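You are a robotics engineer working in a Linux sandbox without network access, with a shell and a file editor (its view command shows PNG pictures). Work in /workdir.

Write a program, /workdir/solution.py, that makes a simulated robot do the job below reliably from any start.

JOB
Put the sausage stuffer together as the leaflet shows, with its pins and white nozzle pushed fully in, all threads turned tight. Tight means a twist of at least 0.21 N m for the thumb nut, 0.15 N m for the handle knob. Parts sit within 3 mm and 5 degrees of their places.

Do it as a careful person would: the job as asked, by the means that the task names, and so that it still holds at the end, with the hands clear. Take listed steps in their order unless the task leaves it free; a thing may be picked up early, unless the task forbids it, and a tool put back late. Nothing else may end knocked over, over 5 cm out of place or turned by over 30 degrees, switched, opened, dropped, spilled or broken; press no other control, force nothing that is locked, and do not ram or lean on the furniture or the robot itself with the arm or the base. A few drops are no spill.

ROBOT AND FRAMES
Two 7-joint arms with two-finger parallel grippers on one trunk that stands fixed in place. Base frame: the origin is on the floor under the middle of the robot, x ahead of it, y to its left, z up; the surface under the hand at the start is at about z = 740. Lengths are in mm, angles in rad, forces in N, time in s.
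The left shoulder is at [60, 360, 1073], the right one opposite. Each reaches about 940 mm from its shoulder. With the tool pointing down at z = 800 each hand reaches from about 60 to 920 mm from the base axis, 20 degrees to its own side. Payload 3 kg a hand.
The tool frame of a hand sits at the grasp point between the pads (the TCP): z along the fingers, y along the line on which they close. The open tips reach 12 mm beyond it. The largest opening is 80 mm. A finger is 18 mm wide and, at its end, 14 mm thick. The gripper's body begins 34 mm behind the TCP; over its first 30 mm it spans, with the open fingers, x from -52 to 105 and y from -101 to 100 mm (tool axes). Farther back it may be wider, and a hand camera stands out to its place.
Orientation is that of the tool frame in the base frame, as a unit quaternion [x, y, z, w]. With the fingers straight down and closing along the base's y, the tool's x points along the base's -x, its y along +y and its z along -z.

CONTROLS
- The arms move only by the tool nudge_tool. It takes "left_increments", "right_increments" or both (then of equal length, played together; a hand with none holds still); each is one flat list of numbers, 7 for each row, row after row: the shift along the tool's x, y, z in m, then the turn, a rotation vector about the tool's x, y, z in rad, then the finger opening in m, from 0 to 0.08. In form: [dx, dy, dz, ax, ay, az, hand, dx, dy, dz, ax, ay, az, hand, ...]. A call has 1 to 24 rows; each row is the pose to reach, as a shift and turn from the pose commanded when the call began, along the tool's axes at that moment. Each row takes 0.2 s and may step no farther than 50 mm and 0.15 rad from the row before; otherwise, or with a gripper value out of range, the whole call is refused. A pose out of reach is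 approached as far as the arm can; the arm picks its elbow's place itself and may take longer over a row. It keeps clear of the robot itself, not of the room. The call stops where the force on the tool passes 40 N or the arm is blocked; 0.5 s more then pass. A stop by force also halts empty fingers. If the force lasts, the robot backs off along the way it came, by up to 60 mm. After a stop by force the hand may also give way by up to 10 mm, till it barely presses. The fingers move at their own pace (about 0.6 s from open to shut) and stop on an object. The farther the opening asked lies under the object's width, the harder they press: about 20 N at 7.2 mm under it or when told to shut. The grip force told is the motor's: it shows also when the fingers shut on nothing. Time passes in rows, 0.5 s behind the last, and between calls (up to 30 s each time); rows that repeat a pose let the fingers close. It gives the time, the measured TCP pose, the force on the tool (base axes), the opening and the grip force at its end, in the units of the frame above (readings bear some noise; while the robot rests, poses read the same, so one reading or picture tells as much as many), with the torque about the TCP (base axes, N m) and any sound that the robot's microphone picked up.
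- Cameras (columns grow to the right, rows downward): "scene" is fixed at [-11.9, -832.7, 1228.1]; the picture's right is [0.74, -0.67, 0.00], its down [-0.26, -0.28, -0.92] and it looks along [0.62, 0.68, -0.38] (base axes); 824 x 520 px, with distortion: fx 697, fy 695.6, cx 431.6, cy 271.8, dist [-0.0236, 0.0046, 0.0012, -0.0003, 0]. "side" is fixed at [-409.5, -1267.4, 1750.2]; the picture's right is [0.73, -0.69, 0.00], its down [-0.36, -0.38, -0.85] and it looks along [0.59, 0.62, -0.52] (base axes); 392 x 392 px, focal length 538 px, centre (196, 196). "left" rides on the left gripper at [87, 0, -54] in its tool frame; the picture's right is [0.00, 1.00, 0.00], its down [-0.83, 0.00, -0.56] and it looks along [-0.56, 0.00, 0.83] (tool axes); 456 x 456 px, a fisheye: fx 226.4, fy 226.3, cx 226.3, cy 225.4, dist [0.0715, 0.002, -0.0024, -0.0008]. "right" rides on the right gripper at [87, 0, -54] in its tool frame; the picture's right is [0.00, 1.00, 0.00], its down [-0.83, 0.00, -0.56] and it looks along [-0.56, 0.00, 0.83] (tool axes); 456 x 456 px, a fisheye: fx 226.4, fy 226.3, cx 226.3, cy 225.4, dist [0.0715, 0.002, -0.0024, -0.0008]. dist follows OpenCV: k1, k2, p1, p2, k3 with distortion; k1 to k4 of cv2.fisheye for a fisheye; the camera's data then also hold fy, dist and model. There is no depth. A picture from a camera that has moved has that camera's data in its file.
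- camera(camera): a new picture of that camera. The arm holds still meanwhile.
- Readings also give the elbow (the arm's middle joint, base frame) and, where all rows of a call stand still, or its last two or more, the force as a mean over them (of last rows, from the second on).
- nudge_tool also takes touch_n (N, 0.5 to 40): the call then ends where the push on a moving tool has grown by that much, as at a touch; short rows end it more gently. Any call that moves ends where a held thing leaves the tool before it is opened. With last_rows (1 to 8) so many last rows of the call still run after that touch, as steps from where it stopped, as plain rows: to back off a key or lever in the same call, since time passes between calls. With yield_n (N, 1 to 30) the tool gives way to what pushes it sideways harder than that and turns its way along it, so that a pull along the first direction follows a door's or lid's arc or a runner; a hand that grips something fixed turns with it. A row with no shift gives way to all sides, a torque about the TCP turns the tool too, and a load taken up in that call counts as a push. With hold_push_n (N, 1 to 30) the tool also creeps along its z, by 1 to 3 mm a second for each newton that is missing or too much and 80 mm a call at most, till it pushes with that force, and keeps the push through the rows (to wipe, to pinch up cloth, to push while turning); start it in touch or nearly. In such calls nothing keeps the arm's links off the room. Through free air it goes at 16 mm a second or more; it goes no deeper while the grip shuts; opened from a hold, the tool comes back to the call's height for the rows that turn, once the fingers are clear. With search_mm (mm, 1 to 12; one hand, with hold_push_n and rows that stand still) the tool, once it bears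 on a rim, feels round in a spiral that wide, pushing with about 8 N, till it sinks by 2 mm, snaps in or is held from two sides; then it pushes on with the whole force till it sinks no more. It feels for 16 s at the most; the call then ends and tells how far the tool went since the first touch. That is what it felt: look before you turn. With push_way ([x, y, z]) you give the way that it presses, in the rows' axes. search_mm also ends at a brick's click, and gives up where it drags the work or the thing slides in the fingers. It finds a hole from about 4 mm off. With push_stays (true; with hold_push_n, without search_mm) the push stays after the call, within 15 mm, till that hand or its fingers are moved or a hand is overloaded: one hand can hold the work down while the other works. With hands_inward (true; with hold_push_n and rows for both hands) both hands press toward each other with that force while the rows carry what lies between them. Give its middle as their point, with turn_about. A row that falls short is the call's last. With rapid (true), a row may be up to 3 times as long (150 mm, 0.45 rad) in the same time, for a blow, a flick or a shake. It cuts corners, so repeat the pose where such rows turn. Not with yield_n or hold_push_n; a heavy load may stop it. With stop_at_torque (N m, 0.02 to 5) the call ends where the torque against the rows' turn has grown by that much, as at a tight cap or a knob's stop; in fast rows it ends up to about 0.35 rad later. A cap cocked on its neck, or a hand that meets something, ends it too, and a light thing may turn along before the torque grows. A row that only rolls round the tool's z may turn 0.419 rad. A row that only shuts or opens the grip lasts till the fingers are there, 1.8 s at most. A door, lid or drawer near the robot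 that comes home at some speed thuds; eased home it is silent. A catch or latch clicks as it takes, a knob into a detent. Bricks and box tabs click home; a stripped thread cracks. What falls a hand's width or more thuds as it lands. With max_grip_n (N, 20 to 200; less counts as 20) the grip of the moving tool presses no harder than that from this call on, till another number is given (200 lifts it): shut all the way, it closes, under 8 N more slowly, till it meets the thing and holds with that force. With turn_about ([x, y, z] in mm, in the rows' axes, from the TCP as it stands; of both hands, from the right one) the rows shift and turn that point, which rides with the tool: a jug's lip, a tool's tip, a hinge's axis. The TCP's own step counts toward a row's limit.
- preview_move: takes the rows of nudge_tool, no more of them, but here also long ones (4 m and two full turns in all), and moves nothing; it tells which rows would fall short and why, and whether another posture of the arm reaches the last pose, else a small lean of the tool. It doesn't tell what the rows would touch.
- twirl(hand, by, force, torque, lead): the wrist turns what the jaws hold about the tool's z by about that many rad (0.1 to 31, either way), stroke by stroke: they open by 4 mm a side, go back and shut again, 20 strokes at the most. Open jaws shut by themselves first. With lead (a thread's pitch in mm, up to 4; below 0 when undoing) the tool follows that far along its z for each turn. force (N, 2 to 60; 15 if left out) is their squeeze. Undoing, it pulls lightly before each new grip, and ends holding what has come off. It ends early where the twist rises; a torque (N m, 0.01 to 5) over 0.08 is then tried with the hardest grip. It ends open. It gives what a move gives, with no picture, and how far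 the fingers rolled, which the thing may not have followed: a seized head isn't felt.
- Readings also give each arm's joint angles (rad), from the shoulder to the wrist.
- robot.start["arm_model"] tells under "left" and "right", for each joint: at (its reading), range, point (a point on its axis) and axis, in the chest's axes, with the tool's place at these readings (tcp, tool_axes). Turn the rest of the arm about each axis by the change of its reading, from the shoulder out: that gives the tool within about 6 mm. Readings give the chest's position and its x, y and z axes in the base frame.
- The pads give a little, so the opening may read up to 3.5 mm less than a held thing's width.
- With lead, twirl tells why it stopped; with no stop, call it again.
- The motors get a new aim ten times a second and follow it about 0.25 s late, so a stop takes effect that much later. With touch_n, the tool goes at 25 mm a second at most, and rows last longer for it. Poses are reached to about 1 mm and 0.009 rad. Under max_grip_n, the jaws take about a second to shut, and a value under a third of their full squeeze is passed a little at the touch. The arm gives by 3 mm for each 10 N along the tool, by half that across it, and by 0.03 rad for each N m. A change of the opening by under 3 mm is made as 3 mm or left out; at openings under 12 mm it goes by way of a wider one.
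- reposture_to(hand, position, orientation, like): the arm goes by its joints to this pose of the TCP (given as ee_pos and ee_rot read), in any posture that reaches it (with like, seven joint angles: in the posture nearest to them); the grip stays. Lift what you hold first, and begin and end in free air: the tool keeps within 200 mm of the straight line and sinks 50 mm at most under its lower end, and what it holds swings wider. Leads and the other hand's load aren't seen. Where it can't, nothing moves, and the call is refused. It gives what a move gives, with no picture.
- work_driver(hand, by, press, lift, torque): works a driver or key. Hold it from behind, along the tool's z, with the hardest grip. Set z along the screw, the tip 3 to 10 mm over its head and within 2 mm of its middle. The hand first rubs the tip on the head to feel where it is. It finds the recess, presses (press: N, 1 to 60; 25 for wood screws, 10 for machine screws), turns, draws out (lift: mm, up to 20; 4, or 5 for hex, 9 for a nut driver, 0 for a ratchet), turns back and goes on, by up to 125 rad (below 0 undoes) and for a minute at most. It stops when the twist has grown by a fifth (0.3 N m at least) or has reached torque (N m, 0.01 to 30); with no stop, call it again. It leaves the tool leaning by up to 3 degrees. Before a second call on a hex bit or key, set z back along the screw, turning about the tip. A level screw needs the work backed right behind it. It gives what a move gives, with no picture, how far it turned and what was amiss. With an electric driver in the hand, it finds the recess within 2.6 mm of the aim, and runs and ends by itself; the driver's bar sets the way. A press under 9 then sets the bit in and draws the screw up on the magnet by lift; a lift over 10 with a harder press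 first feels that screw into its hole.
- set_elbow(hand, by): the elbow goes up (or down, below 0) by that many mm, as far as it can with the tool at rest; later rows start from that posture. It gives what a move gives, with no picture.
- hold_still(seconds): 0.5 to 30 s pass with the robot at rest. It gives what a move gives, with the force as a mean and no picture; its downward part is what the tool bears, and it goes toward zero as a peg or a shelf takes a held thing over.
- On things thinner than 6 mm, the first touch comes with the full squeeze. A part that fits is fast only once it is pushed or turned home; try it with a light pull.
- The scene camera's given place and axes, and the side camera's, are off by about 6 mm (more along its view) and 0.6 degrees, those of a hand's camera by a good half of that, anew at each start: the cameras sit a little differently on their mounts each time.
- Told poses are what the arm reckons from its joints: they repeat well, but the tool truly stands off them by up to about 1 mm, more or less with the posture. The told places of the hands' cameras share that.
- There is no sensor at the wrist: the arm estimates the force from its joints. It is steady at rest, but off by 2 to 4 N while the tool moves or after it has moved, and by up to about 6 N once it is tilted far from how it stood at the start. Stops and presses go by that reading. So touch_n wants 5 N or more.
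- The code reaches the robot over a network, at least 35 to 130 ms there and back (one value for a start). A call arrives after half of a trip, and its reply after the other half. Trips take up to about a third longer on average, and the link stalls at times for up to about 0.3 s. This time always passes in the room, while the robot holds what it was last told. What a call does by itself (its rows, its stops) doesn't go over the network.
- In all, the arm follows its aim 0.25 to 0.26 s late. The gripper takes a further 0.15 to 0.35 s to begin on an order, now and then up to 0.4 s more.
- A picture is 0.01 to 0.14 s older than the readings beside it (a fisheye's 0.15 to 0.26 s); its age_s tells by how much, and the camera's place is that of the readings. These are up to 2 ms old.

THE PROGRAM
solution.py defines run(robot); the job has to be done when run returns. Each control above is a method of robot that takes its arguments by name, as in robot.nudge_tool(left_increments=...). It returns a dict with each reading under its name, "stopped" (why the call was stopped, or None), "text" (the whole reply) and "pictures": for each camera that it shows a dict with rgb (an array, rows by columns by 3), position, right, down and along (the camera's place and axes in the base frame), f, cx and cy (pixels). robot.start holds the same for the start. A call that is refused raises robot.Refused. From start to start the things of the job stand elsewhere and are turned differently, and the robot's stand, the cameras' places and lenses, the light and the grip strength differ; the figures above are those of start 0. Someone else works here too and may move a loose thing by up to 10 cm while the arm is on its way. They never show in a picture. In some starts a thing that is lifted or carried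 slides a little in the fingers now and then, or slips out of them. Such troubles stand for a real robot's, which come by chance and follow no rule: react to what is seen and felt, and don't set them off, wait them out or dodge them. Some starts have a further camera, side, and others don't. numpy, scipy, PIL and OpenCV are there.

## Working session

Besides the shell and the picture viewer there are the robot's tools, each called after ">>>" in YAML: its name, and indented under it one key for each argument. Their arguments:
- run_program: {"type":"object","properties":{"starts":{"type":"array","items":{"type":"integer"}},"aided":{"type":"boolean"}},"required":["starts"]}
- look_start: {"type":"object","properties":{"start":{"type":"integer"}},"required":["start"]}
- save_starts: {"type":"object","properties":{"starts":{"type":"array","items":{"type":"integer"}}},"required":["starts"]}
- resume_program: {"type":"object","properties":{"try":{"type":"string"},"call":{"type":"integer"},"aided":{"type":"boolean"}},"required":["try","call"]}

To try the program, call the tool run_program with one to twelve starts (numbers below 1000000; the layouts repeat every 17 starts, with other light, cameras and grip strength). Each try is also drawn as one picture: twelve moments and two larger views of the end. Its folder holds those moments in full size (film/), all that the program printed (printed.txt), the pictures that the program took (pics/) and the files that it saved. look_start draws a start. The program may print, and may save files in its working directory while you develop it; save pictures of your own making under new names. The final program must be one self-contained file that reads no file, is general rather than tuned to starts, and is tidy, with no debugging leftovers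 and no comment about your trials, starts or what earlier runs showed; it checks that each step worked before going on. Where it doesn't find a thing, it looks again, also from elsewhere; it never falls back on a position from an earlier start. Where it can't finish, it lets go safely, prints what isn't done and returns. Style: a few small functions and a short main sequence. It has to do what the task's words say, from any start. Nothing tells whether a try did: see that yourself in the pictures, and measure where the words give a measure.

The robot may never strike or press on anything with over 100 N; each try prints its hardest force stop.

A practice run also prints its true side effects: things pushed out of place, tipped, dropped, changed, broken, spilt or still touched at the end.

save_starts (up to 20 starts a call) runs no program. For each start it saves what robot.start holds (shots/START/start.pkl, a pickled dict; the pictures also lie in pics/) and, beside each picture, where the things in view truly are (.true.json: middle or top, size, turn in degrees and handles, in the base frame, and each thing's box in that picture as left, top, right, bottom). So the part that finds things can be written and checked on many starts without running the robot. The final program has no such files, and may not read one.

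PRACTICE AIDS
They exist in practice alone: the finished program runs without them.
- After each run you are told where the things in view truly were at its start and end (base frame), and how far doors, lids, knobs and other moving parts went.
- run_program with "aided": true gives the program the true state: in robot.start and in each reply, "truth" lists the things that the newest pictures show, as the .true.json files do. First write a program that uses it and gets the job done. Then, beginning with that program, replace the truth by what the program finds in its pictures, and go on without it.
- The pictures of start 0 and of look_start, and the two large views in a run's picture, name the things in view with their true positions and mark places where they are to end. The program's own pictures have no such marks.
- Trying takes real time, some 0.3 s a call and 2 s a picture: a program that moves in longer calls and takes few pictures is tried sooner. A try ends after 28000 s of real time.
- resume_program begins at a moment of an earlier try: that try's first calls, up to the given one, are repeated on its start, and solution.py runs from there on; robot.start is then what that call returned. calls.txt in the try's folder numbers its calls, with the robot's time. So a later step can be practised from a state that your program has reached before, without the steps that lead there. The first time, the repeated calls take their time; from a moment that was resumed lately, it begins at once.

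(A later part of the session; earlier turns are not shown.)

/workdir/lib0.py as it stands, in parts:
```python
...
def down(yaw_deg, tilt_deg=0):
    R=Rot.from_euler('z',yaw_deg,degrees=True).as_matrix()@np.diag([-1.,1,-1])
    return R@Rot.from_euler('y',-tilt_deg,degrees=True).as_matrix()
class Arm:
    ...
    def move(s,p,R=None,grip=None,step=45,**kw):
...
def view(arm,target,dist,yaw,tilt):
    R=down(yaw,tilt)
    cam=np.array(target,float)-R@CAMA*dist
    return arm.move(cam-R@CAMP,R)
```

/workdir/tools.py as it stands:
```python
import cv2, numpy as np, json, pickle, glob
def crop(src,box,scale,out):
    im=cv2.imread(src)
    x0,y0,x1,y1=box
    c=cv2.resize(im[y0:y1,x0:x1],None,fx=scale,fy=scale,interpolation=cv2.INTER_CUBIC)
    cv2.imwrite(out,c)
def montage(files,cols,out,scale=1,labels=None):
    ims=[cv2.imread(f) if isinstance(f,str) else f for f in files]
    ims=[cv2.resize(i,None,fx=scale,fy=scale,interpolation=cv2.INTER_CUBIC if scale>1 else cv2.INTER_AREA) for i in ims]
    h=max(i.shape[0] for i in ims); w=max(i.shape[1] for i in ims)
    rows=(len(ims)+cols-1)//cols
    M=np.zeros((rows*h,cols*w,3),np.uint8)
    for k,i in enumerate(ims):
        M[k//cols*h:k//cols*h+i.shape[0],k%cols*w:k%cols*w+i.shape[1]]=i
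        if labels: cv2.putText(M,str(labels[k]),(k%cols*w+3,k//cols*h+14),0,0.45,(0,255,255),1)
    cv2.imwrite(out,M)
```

View /workdir/v/a.png

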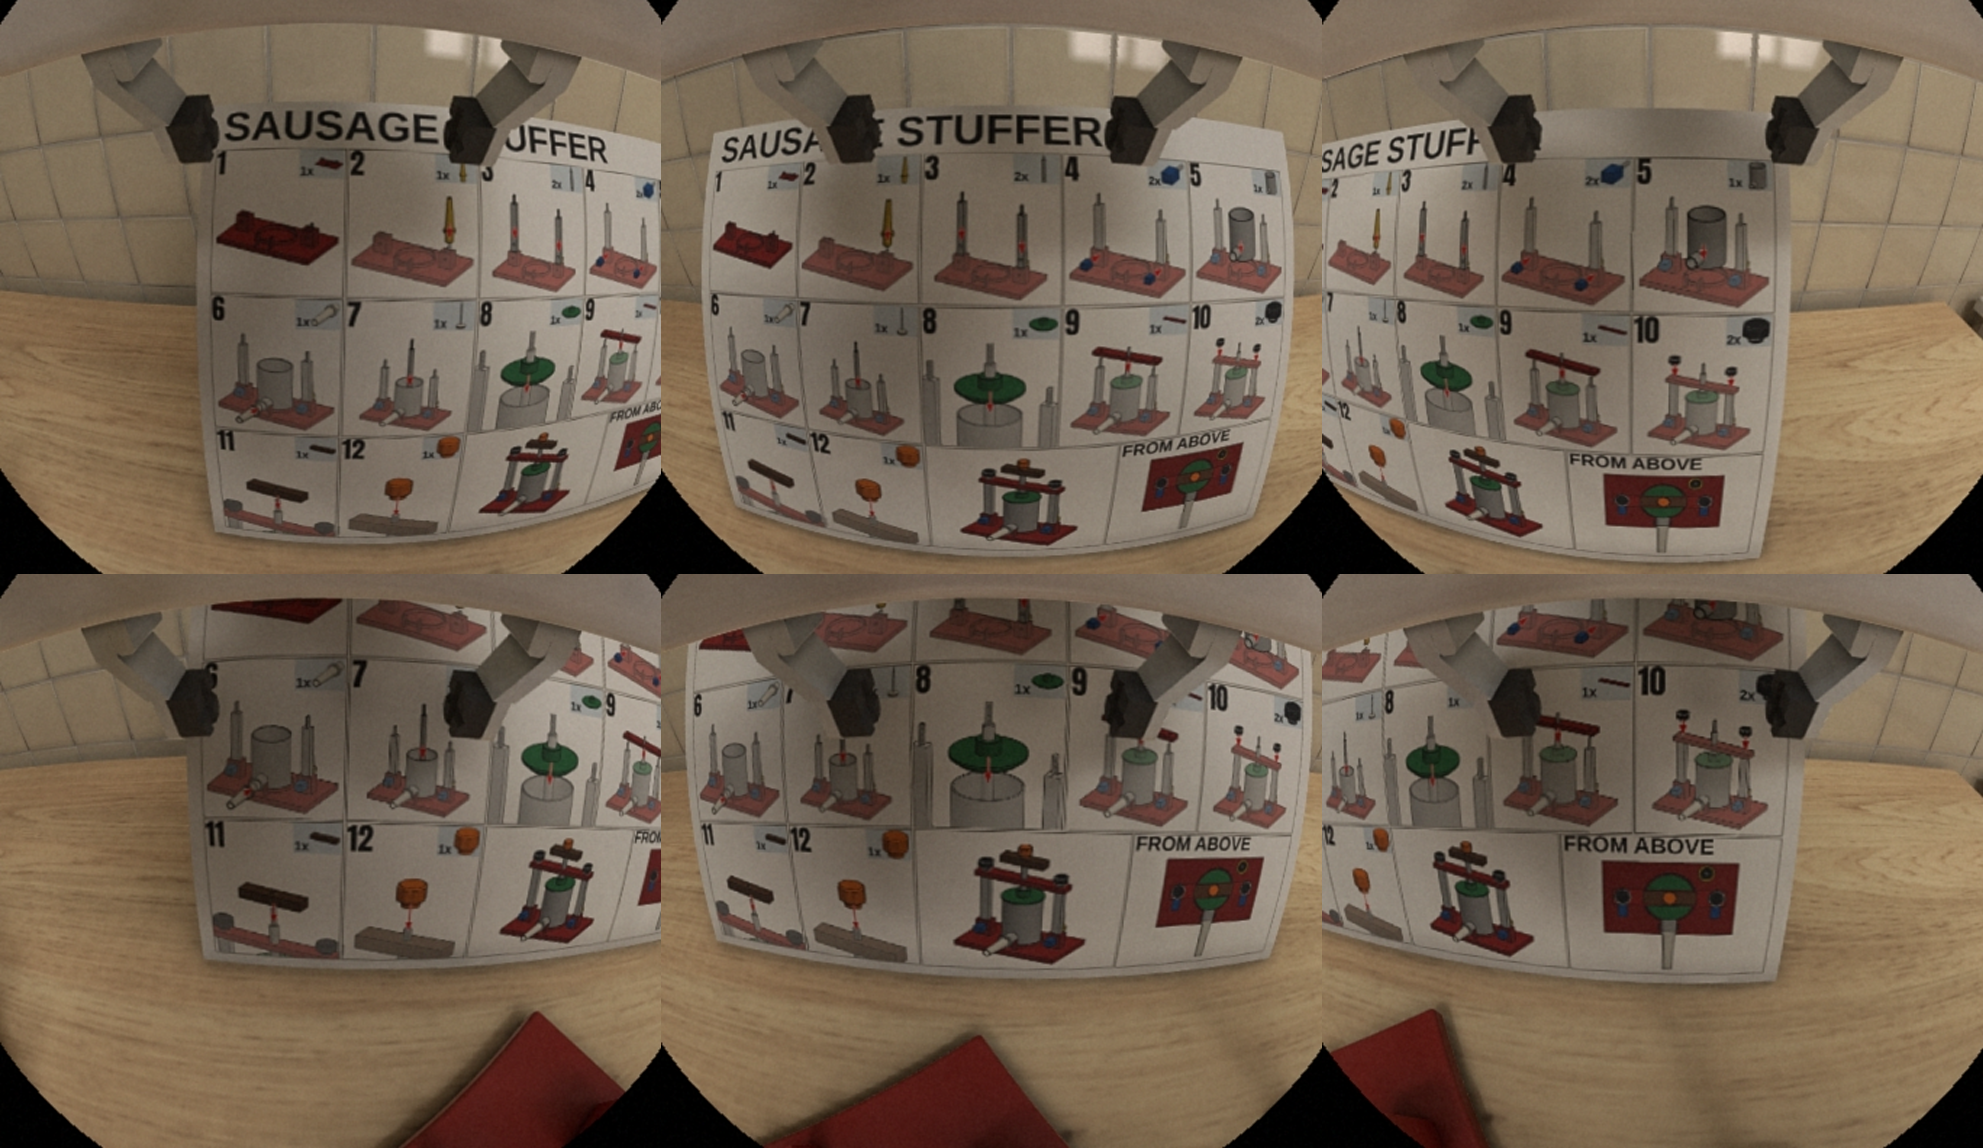

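```bash
cd /workdir; cat > solution.py <<'E'
exec(open('/workdir/lib0.py').read())
def run(robot):
    R=Arm(robot,'right'); L=Arm(robot,'left')
    D=[]
    def shot(A,name,t,d,yaw,tilt):
        r=view(A,t,d,yaw,tilt)
        if r['stopped'] or 'reach' in r['text']: print(name,r['text'])
        r=robot.camera(camera=A.side)
        D.append(dict(name=name,pic=r['pictures'][A.side],p=A.p,R=A.R,truth=r.get('truth'),side=A.side,q=A.q))
    def up(A,z=1060,yaw=0):
        A.move([A.p[0],A.p[1],z]); A.move(A.p,down(yaw))
    b=np.array([739,-25,760.])
    shot(R,'base',b,260,0,-30)
    shot(R,'base',b,190,0,-15)
    shot(R,'base',b+[-20,0,10],180,0,20)
    shot(R,'base',b+[-10,-90,20],150,0,20)
    shot(R,'base',b+[0,-90,20],150,0,-25)
    up(R); R.move([680,-100,1060],down(60))
    shot(R,'base',b,220,60,0)
    shot(R,'base',b+[0,-30,0],200,90,0)
    up(R); R.move([600,-300,1060])
    c=np.array([751,-321,800.])
    shot(R,'barrel',c,240,0,-30)
    shot(R,'barrel',c+[0,-20,0],200,0,15)
    up(R); R.move([700,-400,1060],down(80))
    shot(R,'barrel',c+[0,-30,-20],200,80,15)
    up(R); R.move([600,-500,1060])
    c=np.array([613,-517,755.])
    shot(R,'cover',c,140,0,-30); shot(R,'cover',c,140,0,15)
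    c=np.array([539,-398,755.])
    shot(R,'knob',c,130,0,-30); shot(R,'knob',c,130,0,20)
    c=np.array([619,-256,750.])
    shot(R,'pin',c,130,0,-30); shot(R,'pin',c,130,0,10)
    c=np.array([556,-195,750.])
    shot(R,'nut',c,130,0,-30); shot(R,'nut',c,130,0,20)
    up(R); 
    shot(R,'plunger',[883,-371,850],280,-20,25)
    R.move([500,-400,1060],down(0))
    c=np.array([590,71,750.])
    shot(L,'handle',c,140,0,-30); shot(L,'handle',c,140,0,15)
    up(L)
    c=np.array([700,258,770.])
    shot(L,'holder',c,300,0,-30);shot(L,'holder',c,180,0,10); shot(L,'holder',c+[50,0,60],220,0,35)
    up(L); L.move([700,420,1060],down(-70))
    shot(L,'holder',c+[0,30,0],200,-70,15)
    up(L); L.move([640,140,1060],down(50))
    shot(L,'holder',c+[0,-30,0],180,50,10)
    up(L)
    pickle.dump(D,open('D.pkl','wb'))
E
```

```text
(no output)
```

>>> run_program:
  starts: [5]
  aided: true

```text
start 5: the program ran to its end; ended at 103 s after 77 calls; force stops 0; side effects: none; picture: runs/004_start5/film.png
truly, at the start (base frame, mm): stuffer base middle [739.0, -25.0, 768.0], turned -96.0 degrees; column middle [752.0, 324.0, 834.0], turned -73.0 degrees; lock pin middle [619.0, -256.0, 748.0], turned 59.0 degrees; column middle [769.0, 272.0, 834.0], turned -73.0 degrees; lock pin middle [589.0, 370.0, 748.0], turned -88.0 degrees; stuffer barrel middle [751.0, -321.0, 797.0], turned 15.0 degrees; wide nozzle middle [700.0, 258.0, 770.0], turned -54.0 degrees; plunger middle [883.0, -371.0, 850.0], turned -69.0 degrees; barrel cover middle [613.0, -517.0, 754.0], turned -8.0 degrees; cross bar middle [873.0, 230.0, 746.0], turned -91.0 degrees; plunger handle middle [590.0, 71.0, 748.0], turned 114.0 degrees; narrow nozzle middle [784.0, 221.0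, 827.0], turned -73.0 degrees; thumb nut middle [556.0, -60.0, 751.0], turned -6.0 degrees; thumb nut middle [556.0, -195.0, 751.0], turned -147.0 degrees; handle knob middle [539.0, -398.0, 752.0], turned -82.0 degrees; parts holder middle [731.0, 266.0, 767.0], turned -73.0 degrees
truly, at the end (base frame, mm): stuffer base middle [739.0, -25.0, 768.0], turned -96.0 degrees; column middle [752.0, 324.0, 834.0], turned -73.0 degrees; lock pin middle [619.0, -256.0, 748.0], turned 59.0 degrees; column middle [769.0, 272.0, 834.0], turned -73.0 degrees; lock pin middle [589.0, 370.0, 748.0], turned -88.0 degrees; stuffer barrel middle [773.0, -315.0, 797.0], turned -7.0 degrees; wide nozzle middle [700.0, 258.0, 770.0], turned -54.0 degrees; plunger middle [883.0, -371.0, 850.0], turned -69.0 degrees; barrel cover middle [613.0, -517.0, 754.0], turned -8.0 degrees; cross bar middle [873.0, 230.0, 746.0], turned -91.0 degrees; plunger handle middle [590.0, 71.0, 748.0], turned 114.0 degrees; narrow nozzle middle [784.0, 221.0, 827.0], turned -73.0 degrees; thumb nut middle [556.0, -60.0, 751.0], turned -6.0 degrees; thumb nut middle [556.0, -195.0, 751.0], turned -147.0 degrees; handle knob middle [539.0, -398.0, 752.0], turned -82.0 degrees; parts holder middle [731.0, 266.0, 767.0], turned -73.0 degrees
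ngles: [0.003, -0.105, 0.063, 2.307, 0.009, 0.935, 0.058]
left_elbow: [109.0, 354.9, 1396.0]
right_ee_pos: [732.5, -40.0, 908.6]
right_ee_rot: [-0.001, 0.988, 0.001, -0.153]
right_force: [-1.1, -1.8, -0.3]
right_moment: [0.13, -0.09, 0.16]
right_gripper_width: 79.9
right_gripper_force: 0.1
right_joint angles: [0.374, 1.223, 0.119, 0.494, 0.017, 1.707, 0.429]
right_elbow: [359.1, -232.2, 1103.9]
right hand out of reach, approached as far as the arm can: row 2 (row 2: the arm is stretched; short by 10.0 mm and 0.0 rad)
right joints allow a turn about the tool's z of: [1.571, -4.189]
chest position: [-0.2, 0.0, 1073.1]
chest axes: [[1.0, 0.0, 0.0], [0.0, 1.0, 0.0], [0.0, 0.0, 1.0]]
base clock: 8.9
left_ee_pos: [555.2, 327.2, 1028.7]
left_ee_rot: [0.001, 1.0, 0.0, 0.001]
left_force: [0.1, -1.2, -0.8]
left_moment: [0.02, 0.13, 0.01]
left_gripper_width: 79.9
left_gripper_force: 0.0
left_joint angles: [0.002, -0.105, 0.063, 2.307, 0.009, 0.935, 0.058]
left_elbow: [109.0, 354.9, 1396.0]
right_ee_pos: [761.0, -115.2, 842.4]
right_ee_rot: [-0.001, 0.988, -0.002, -0.155]
right_force: [-1.2, -2.7, 0.0]
right_moment: [0.23, -0.14, 0.03]
right_gripper_width: 79.9
right_gripper_force: 0.1
right_joint angles: [0.262, 1.278, 0.148, 0.564, -0.047, 1.602, 0.33]
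right_elbow: [372.1, -264.0, 1086.0]
right hand out of reach, approached as far as the arm can: row 6 (row 6: the arm is stretched; short by 10.0 mm and 0.122 rad)
right joints allow a turn about the tool's z of: [1.745, -4.014]
chest position: [-0.1, 0.0, 1073.1]
chest axes: [[1.0, 0.0, -0.0001], [0.0, 1.0, 0.0], [0.0001, 0.0, 1.0]]
barrel clock: 26.9
left_ee_pos: [555.1, 327.1, 1028.7]
left_ee_rot: [0.001, 1.0, 0.0, 0.001]
left_force: [-0.4, -1.6, -1.8]
left_moment: [0.01, 0.0, 0.09]
left_gripper_width: 79.9
left_gripper_force: 0.1
left_joint angles: [0.003, -0.105, 0.063, 2.307, 0.009, 0.937, 0.058]
left_elbow: [109.0, 354.9, 1396.0]
right_ee_pos: [757.6, -318.7, 964.1]
right_ee_rot: [0.002, 0.975, 0.0, -0.224]
right_force: [-1.1, -3.0, -1.6]
right_moment: [0.32, 0.07, 0.03]
right_gripper_width: 79.9
right_gripper_force: 0.1
right_joint angles: [0.049, 1.166, 0.003, 0.445, 0.023, 1.983, 0.059]
right_elbow: [383.0, -343.8, 1121.2]
right hand out of reach, approached as far as the arm can: row 5 (row 5: the arm is stretched; short by 29.0 mm and 0.07 rad)
right joints allow a turn about the tool's z of: [2.094, -3.84]
chest position: [-0.2, 0.0, 1073.1]
chest axes: [[1.0, 0.0, 0.0], [0.0, 1.0, 0.0], [0.0, 0.0, 1.0]]
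```

```bash
cd /workdir; cp runs/004_start5/D.pkl D5.pkl; python3 -c "
from tools import *
D=pickle.load(open('D5.pkl','rb'))
ims=[d['pic']['rgb'][::-1,::-1,::-1].copy() for d in D]
print(len(ims),[d['name'] for d in D])
montage(ims[1:7],3,'v/a.png',1.45,range(1,7))
montage([i[100:400,60:400] for i in ims[7:19]],4,'v/b.png',1.45,range(7,19))
montage(ims[19:],4,'v/c.png',1.1,range(19,30))
"
```

```text
26 ['base', 'base', 'base', 'base', 'base', 'base', 'base', 'barrel', 'barrel', 'barrel', 'cover', 'cover', 'knob', 'knob', 'pin', 'pin', 'nut', 'nut', 'plunger', 'handle', 'handle', 'holder', 'holder', 'holder', 'holder', 'holder']
```

View /workdir/v/a.png

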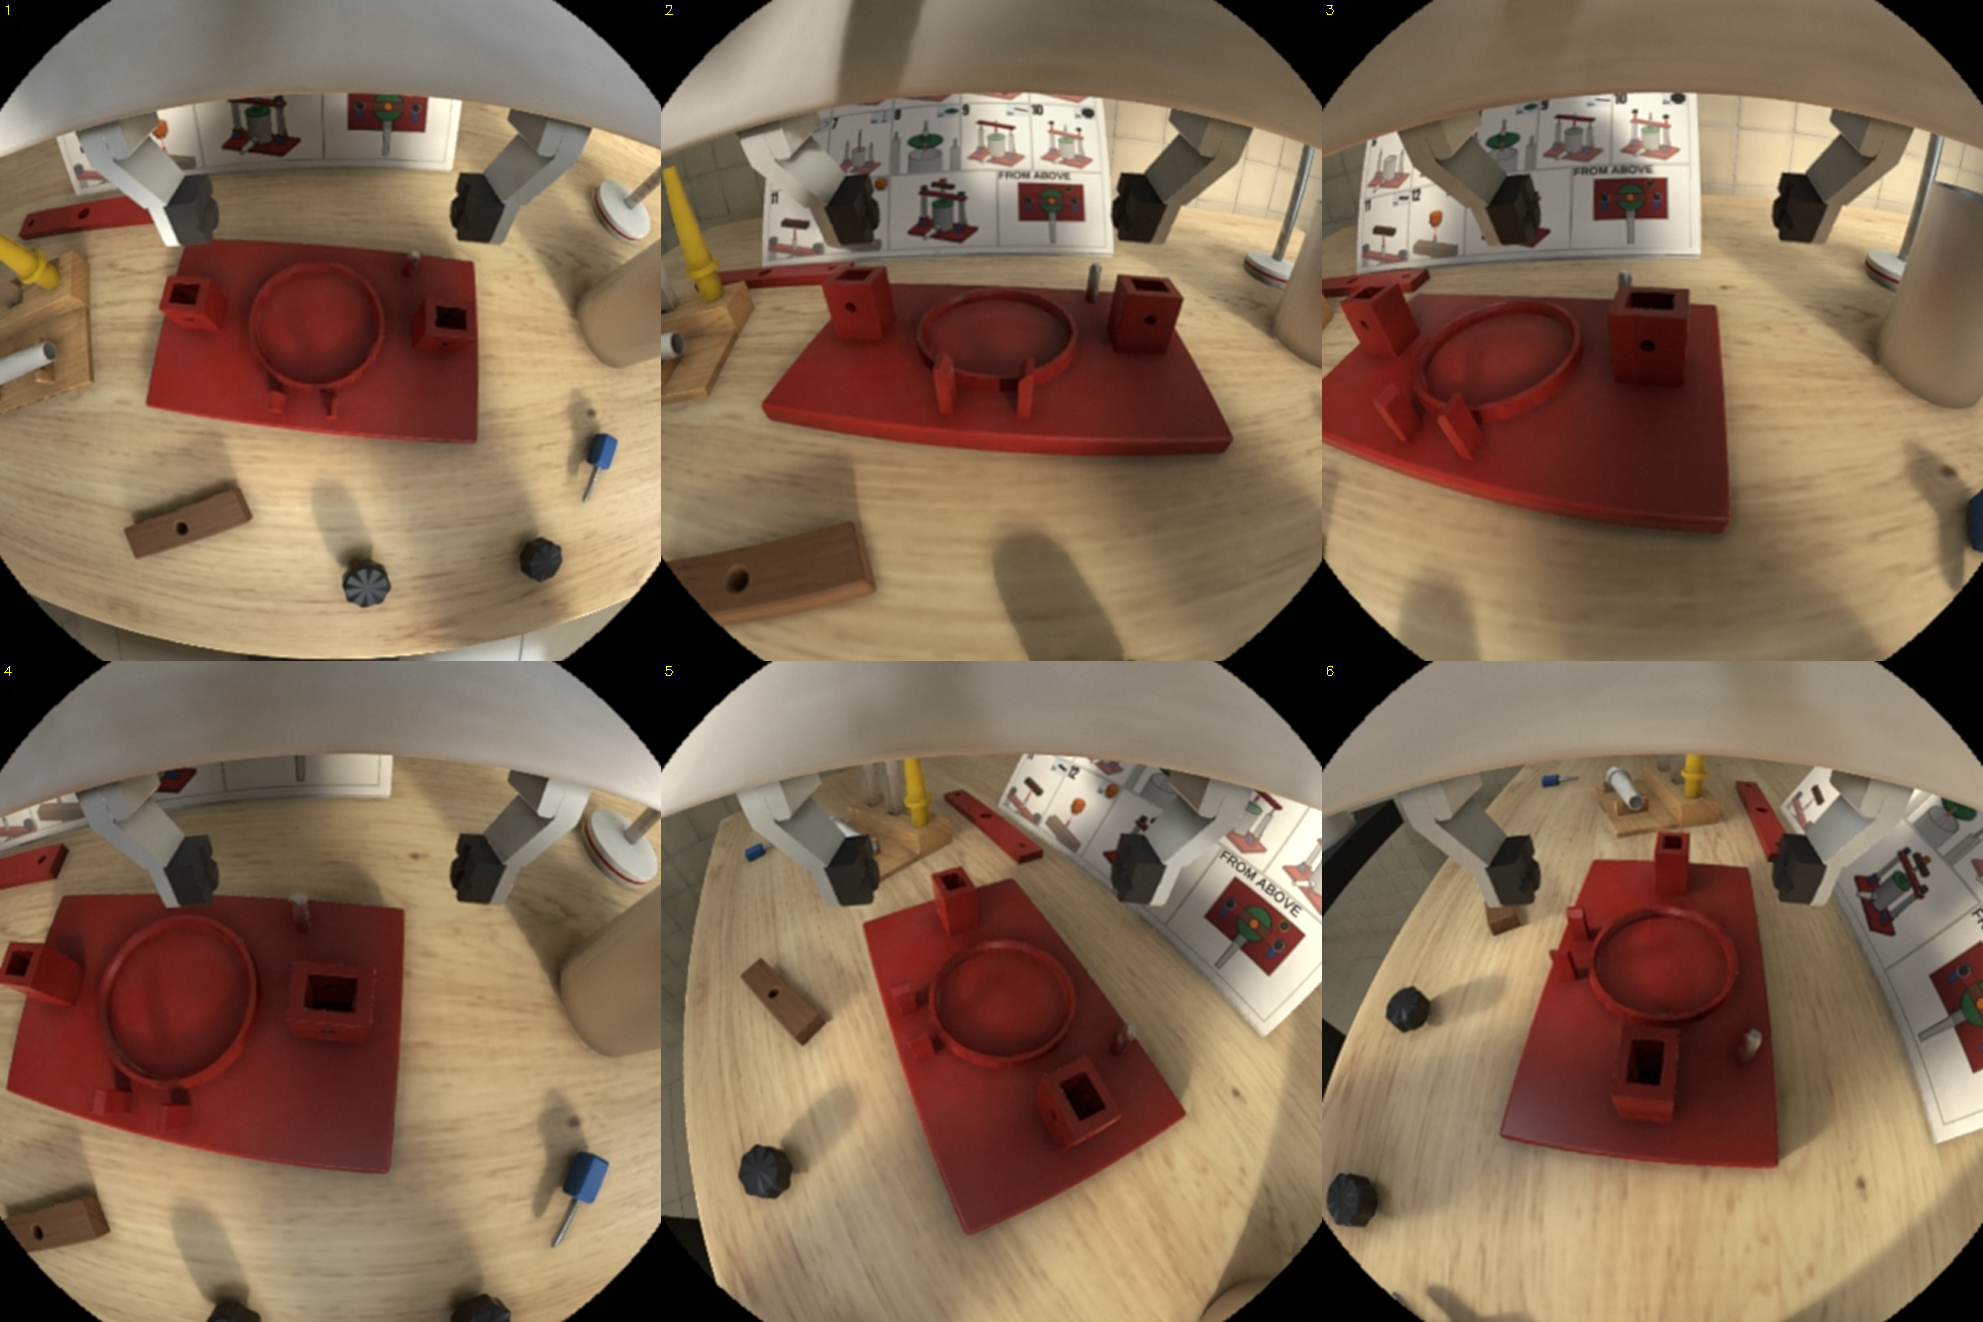

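View /workdir/v/b.png

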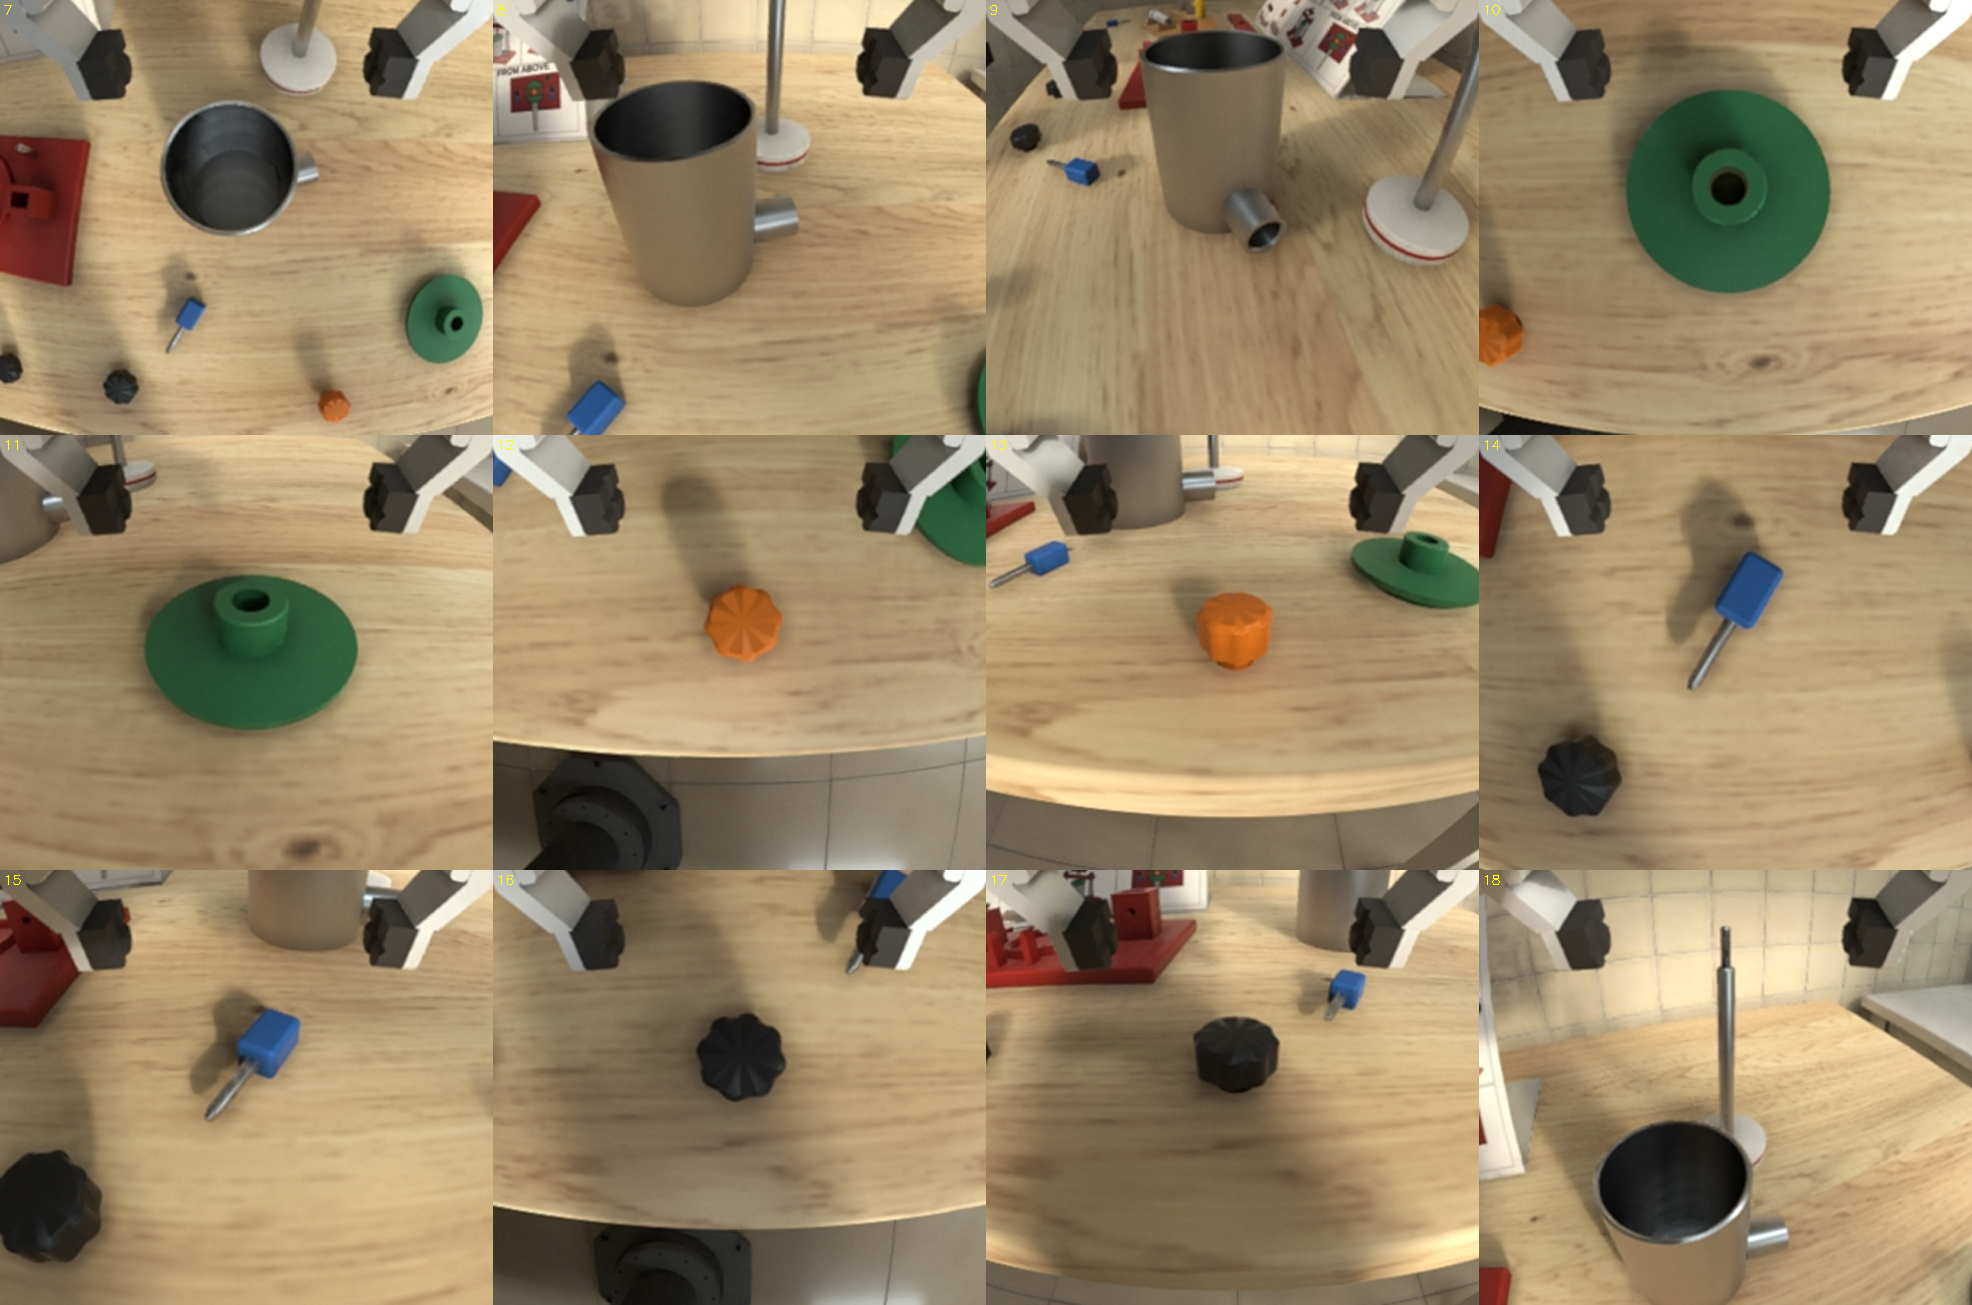

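View /workdir/v/c.png

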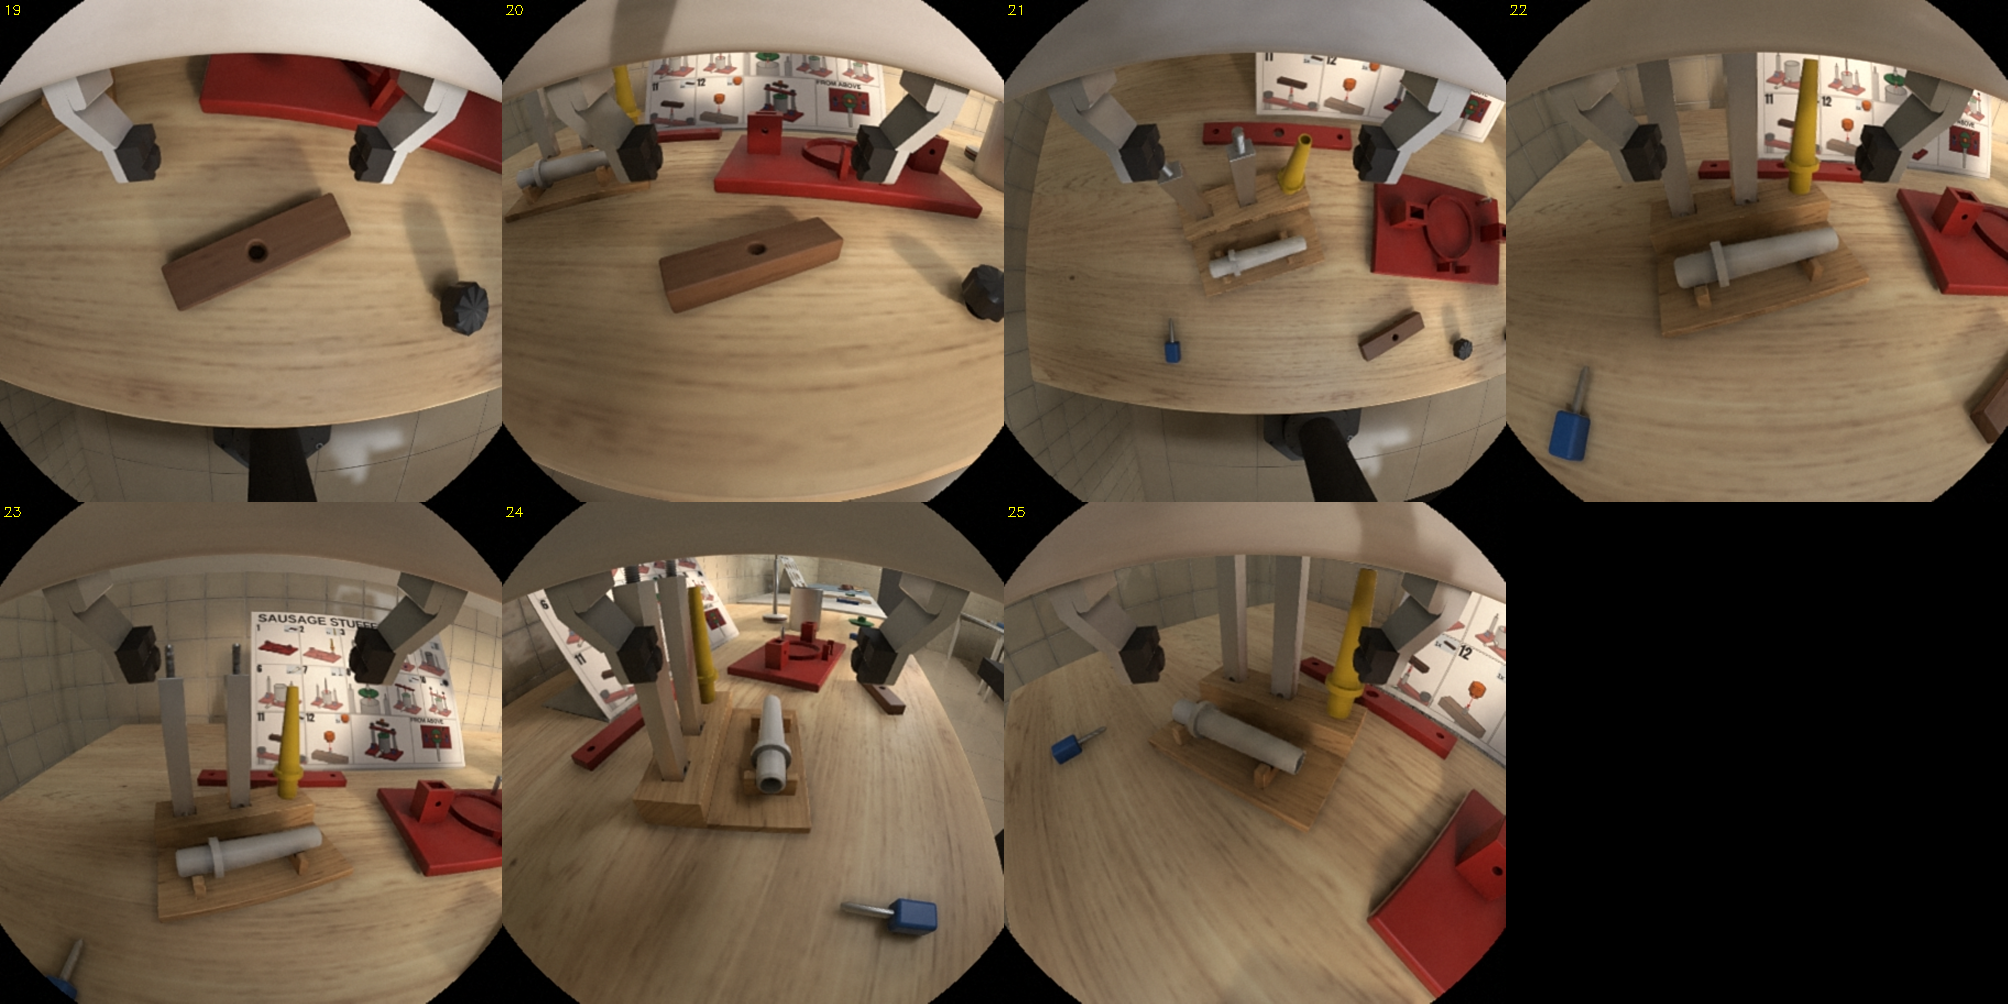

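```bash
cd /workdir; python3 - <<'E'
import json,glob
S={}
for f in glob.glob('/workdir/shots/*/pics/*.true.json'):
    for t in json.load(open(f))['things']:
        S.setdefault(t['name'],set()).add((tuple(t['size']),tuple(t['foot_top_z']),tuple(sorted(t))))
for k,v in S.items(): print(k,[x[:2] for x in v])
E
cat > solution.py <<'E'
exec(open('/workdir/lib0.py').read())
def run(robot):
    R=Arm(robot,'right'); L=Arm(robot,'left')
    D=[]
    def shot(A,name):
        r=robot.camera(camera=A.side)
        D.append(dict(name=name,pic=r['pictures'][A.side],p=A.p,R=A.R,truth=r.get('truth'),side=A.side,q=A.q,other=(R.p,R.R,R.width)))
    R.move([480,-60,1080])
    r=view(L,[480,-60,1130],330,-90,52); print(r['text'])
    for yaw in (0,-90,90):
        r=R.move([480,-60,1080],down(yaw)); print(r['stopped'],R.p)
        shot(L,'hand')
    R.move([480,-60,1080],down(0))
    r=R.move([480,-60,1130],down(90,80),grip=30); print(r['text'])
    shot(L,'hand')
    R.move([480,-150,1050],down(0))
    L.move([500,400,1100],down(0))
    # base: socket on the right
    a=np.radians(-96); ex=np.array([np.cos(a),np.sin(a),0]); ey=np.array([-np.sin(a),np.cos(a),0])
    s=np.array([739,-25,0.])+ex*90+ey*5
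    Rg=down(-6)
    R.move(s+[0,0,860],Rg,grip=60)
    shot(R,'sock')
    R.move(s+[0,0,780],Rg,step=15)
    r=R.move(R.p,Rg,grip=0); print(R.width,R.f,r['right_gripper_force'])
    r=R.move(R.p,Rg,grip=0); print(R.width,R.f,r['right_gripper_force'])
    for dz in (2,4,8,10,20):
        r=R.move(R.p+[0,0,dz],Rg,step=5); print(dz,r['stopped'],R.p,R.width,R.f,R.m,r['right_gripper_force'],[ (t['centre'],t['tilt']) for t in r.get('truth',[]) if 'base' in t['name']])
    r=robot.hold_still(seconds=1); print(r['text'])
    r=robot.camera(camera='scene'); print([t for t in r['truth'] if 'base' in t['name']])
    R.move(R.p+[-70,0,0],Rg,step=15)
    r=R.move([R.p[0],R.p[1],780],Rg,step=5,touch_n=12); print(r['text'])
    R.move(R.p,grip=60);R.move(R.p+[0,0,150])
    pickle.dump(D,open('D.pkl','wb'))
E
```

```text
stuffer base [((250.0, 148.0, 56.0), (740.0, 796.0))]
column [((20.0, 14.0, 176.0), (746.0, 922.0))]
lock pin [((18.0, 60.0, 16.0), (740.0, 756.0)), ((18.0, 60.0, 16.0), (740.0, 756.0))]
stuffer barrel [((86.0, 115.0, 115.0), (740.0, 855.0)), ((86.0, 115.0, 115.0), (740.0, 855.0))]
wide nozzle [((29.0, 31.0, 115.0), (755.0, 784.0))]
plunger [((78.0, 78.0, 220.0), (740.0, 960.0)), ((78.0, 78.0, 220.0), (740.0, 960.0))]
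barrel cover [((92.0, 92.0, 28.0), (740.0, 768.0)), ((92.0, 92.0, 28.0), (740.0, 768.0))]
cross bar [((212.0, 32.0, 12.0), (740.0, 752.0)), ((212.0, 32.0, 12.0), (740.0, 752.0))]
plunger handle [((100.0, 26.0, 16.0), (740.0, 756.0)), ((100.0, 26.0, 16.0), (740.0, 756.0))]
narrow nozzle [((29.0, 31.0, 115.0), (770.0, 885.0))]
thumb nut [((32.0, 32.0, 22.0), (740.0, 762.0)), ((32.0, 32.0, 22.0), (740.0, 762.0))]
handle knob [((28.0, 28.0, 24.0), (740.0, 764.0)), ((28.0, 28.0, 24.0), (740.0, 764.0))]
parts holder [((160.0, 125.0, 55.0), (740.0, 795.0))]
leaflet [((420.0, 193.0, 265.0), (740.0, 1005.0))]
```

>>> run_program:
  starts: [5]
  aided: true

```text
start 5: the program ran to its end; ended at 49 s after 29 calls; force stops 0; side effects: none; picture: runs/005_start5/film.png
truly, at the start (base frame, mm): stuffer base middle [739.0, -25.0, 768.0], turned -96.0 degrees; column middle [752.0, 324.0, 834.0], turned -73.0 degrees; lock pin middle [619.0, -256.0, 748.0], turned 59.0 degrees; column middle [769.0, 272.0, 834.0], turned -73.0 degrees; lock pin middle [589.0, 370.0, 748.0], turned -88.0 degrees; stuffer barrel middle [751.0, -321.0, 797.0], turned 15.0 degrees; wide nozzle middle [700.0, 258.0, 770.0], turned -54.0 degrees; plunger middle [883.0, -371.0, 850.0], turned -69.0 degrees; barrel cover middle [613.0, -517.0, 754.0], turned -8.0 degrees; cross bar middle [873.0, 230.0, 746.0], turned -91.0 degrees; plunger handle middle [590.0, 71.0, 748.0], turned 114.0 degrees; narrow nozzle middle [784.0, 221.0, 827.0], turned -73.0 degrees; thumb nut middle [556.0, -60.0, 751.0], turned -6.0 degrees; thumb nut middle [556.0, -195.0, 751.0], turned -147.0 degrees; handle knob middle [539.0, -398.0, 752.0], turned -82.0 degrees; parts holder middle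 [731.0, 266.0, 767.0], turned -73.0 degrees
truly, at the end (base frame, mm): stuffer base middle [738.0, -28.0, 768.0], turned -96.0 degrees; column middle [752.0, 324.0, 834.0], turned -73.0 degrees; lock pin middle [619.0, -256.0, 748.0], turned 59.0 degrees; column middle [769.0, 272.0, 834.0], turned -73.0 degrees; lock pin middle [589.0, 370.0, 748.0], turned -88.0 degrees; stuffer barrel middle [751.0, -321.0, 797.0], turned 15.0 degrees; wide nozzle middle [700.0, 258.0, 770.0], turned -54.0 degrees; plunger middle [883.0, -371.0, 850.0], turned -69.0 degrees; barrel cover middle [613.0, -517.0, 754.0], turned -8.0 degrees; cross bar middle [873.0, 230.0, 746.0], turned -91.0 degrees; plunger handle middle [590.0, 71.0, 748.0], turned 114.0 degrees; narrow nozzle middle [784.0, 221.0, 827.0], turned -73.0 degrees; thumb nut middle [556.0, -60.0, 751.0], turned -6.0 degrees; thumb nut middle [556.0, -195.0, 751.0], turned -147.0 degrees; handle knob middle [539.0, -398.0, 752.0], turned -82.0 degrees; leaflet middle [1006.0, 52.0, 873.0], turned -90.0 degrees
chest position: [-0.1, 0.0, 1073.1]
chest axes: [[1.0, 0.0, -0.0001], [0.0, 1.0, 0.0], [0.0001, 0.0, 1.0]]
34.0 [-0.3  2.9  2.4] 21.3
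34.0 [-0.8  3.2  1.9] 20.8
2 None [ 735.4 -113.8  780.5] 34.0 [ 1.1  3.9 -1.6] [-0.01 -0.18 -0.03] 21.1 [([739.0, -25.0, 768.0], 0)]
4 None [ 735.  -114.2  780.8] 34.0 [ 2.1  2.3 -9.9] [ 0.84 -0.17 -0.03] 20.8 [([738.0, -26.0, 768.0], 0)]
8 None [ 732.9 -115.2  784.7] 34.0 [ -3.6   0.6 -11.7] [-0.21 -0.07 -0.49] 21.6 [([737.0, -27.0, 768.0], 0)]
10 None [ 734.7 -116.7  798.1] 34.0 [ -1.7  -1.8 -16.9] [ 0.32 -0.26 -0.27] 20.6 [([738.0, -28.0, 768.0], 0)]
20 stopped in row 4 (right hand): the held thing left the tool; the commanded pose is now the measured one [ 735.4 -114.4  819.6] 0.0 [-1.2 -1.3  0.1] [ 0.2  -0.14 -0.06] 16.7 [([738.0, -28.0, 768.0], 0)]
clock: 42.1
left_ee_pos: [500.1, 399.5, 1099.4]
left_ee_rot: [0.001, 1.0, 0.003, 0.001]
left_force: [0.2, -0.7, -1.8]
left_mean force: [0.18, -0.7, -1.86]
left_moment: [0.05, 0.15, 0.04]
left_gripper_width: 79.9
left_gripper_force: 0.1
left_joint angles: [-0.155, -0.344, 0.061, 2.361, 0.017, 1.121, -0.106]
left_elbow: [32.0, 350.9, 1398.0]
right_ee_pos: [735.4, -114.4, 819.6]
right_ee_rot: [0.049, 0.999, 0.0, 0.001]
right_force: [-1.4, -1.7, -0.7]
right_mean force: [-1.33, -1.65, -0.69]
right_moment: [0.15, -0.15, -0.08]
right_gripper_width: 0.0
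right_gripper_force: 16.8
right_joint angles: [-0.037, 0.92, 0.499, 1.447, -0.508, 0.902, 0.712]
right_elbow: [356.0, -331.2, 1206.9]
chest position: [-0.2, 0.0, 1073.1]
chest axes: [[1.0, 0.0, 0.0], [0.0, 1.0, 0.0], [0.0, 0.0, 1.0]]
[{'name': 'stuffer base', 'centre': [738.0, -28.0, 768.0], 'size': [250.0, 148.0, 56.0], 'yaw': -96.0, 'tilt': 0, 'foot_top_z': [740.0, 796.0]}]
clock: 46.1
left_ee_pos: [500.1, 399.5, 1099.4]
left_ee_rot: [0.001, 1.0, 0.003, 0.001]
left_force: [0.0, -1.5, -1.9]
left_moment: [0.11, 0.12, 0.08]
left_gripper_width: 79.9
left_gripper_force: 0.0
left_joint angles: [-0.155, -0.344, 0.061, 2.361, 0.017, 1.121, -0.106]
left_elbow: [32.0, 350.9, 1398.0]
right_ee_pos: [664.7, -114.7, 779.7]
right_ee_rot: [0.053, 0.999, 0.0, 0.001]
right_force: [-0.3, -0.8, 0.2]
right_moment: [0.16, -0.05, 0.17]
right_gripper_width: 0.0
right_gripper_force: 16.2
right_joint angles: [-0.047, 0.819, 0.466, 1.756, -0.539, 0.696, 0.82]
right_elbow: [342.2, -336.1, 1235.1]
right joints allow a turn about the tool's z of: [2.094, -4.712]
chest position: [-0.2, 0.0, 1073.1]
chest axes: [[1.0, 0.0, 0.0], [0.0, 1.0, 0.0], [0.0, 0.0, 1.0]]
```

```bash
cd /workdir; cp runs/005_start5/D.pkl Dh.pkl; python3 -c "
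from tools import *
D=pickle.load(open('Dh.pkl','rb'))
ims=[d['pic']['rgb'][::-1,::-1,::-1].copy() for d in D]
montage([i[60:400,50:400] for i in ims[:4]],2,'v/a.png',2.0,range(0,7))
for d in D: print(d['other'],d['pic']['position'])
"
```

```text
(array([ 480.2,  -60.2, 1080.8]), array([[-1.,  0.,  0.],
       [ 0.,  1.,  0.],
       [ 0.,  0., -1.]]), 79.9) [ 479.9  269.3 1150.5]
(array([ 480.1,  -59.7, 1079.7]), array([[-0.00283184,  0.999987  , -0.00424125],
       [ 0.999995  ,  0.00282583, -0.00142042],
       [-0.00140842, -0.00424525, -0.99999   ]]), 79.9) [ 480.2  269.3 1150.4]
(array([ 480.5,  -60.1, 1079.5]), array([[ 2.82884300e-03, -9.99991998e-01,  2.82884300e-03],
       [-9.99995999e-01, -2.82884300e-03,  4.00119236e-06],
       [ 4.00119236e-06, -2.82884300e-03, -9.99995999e-01]]), 79.9) [ 480.1  269.2 1150.5]
(array([ 480.1,  -60.4, 1130.5]), array([[ 1.74072066e-04, -9.99997999e-01, -1.99282503e-03],
       [-1.73375778e-01, -1.99282503e-03,  9.84853729e-01],
       [-9.84855730e-01,  1.74072066e-04, -1.73375778e-01]]), 30.0) [ 480.1  269.2 1150.5]
(array([ 734.9, -112.3,  861.3]), array([[-9.95197935e-01,  9.78625614e-02,  1.99719513e-03],
       [ 9.78625614e-02,  9.95199934e-01, -9.79605219e-05],
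       [-1.99719513e-03,  9.79605219e-05, -9.99998001e-01]]), 59.9) [ 647.4 -103.2  915.2]
```

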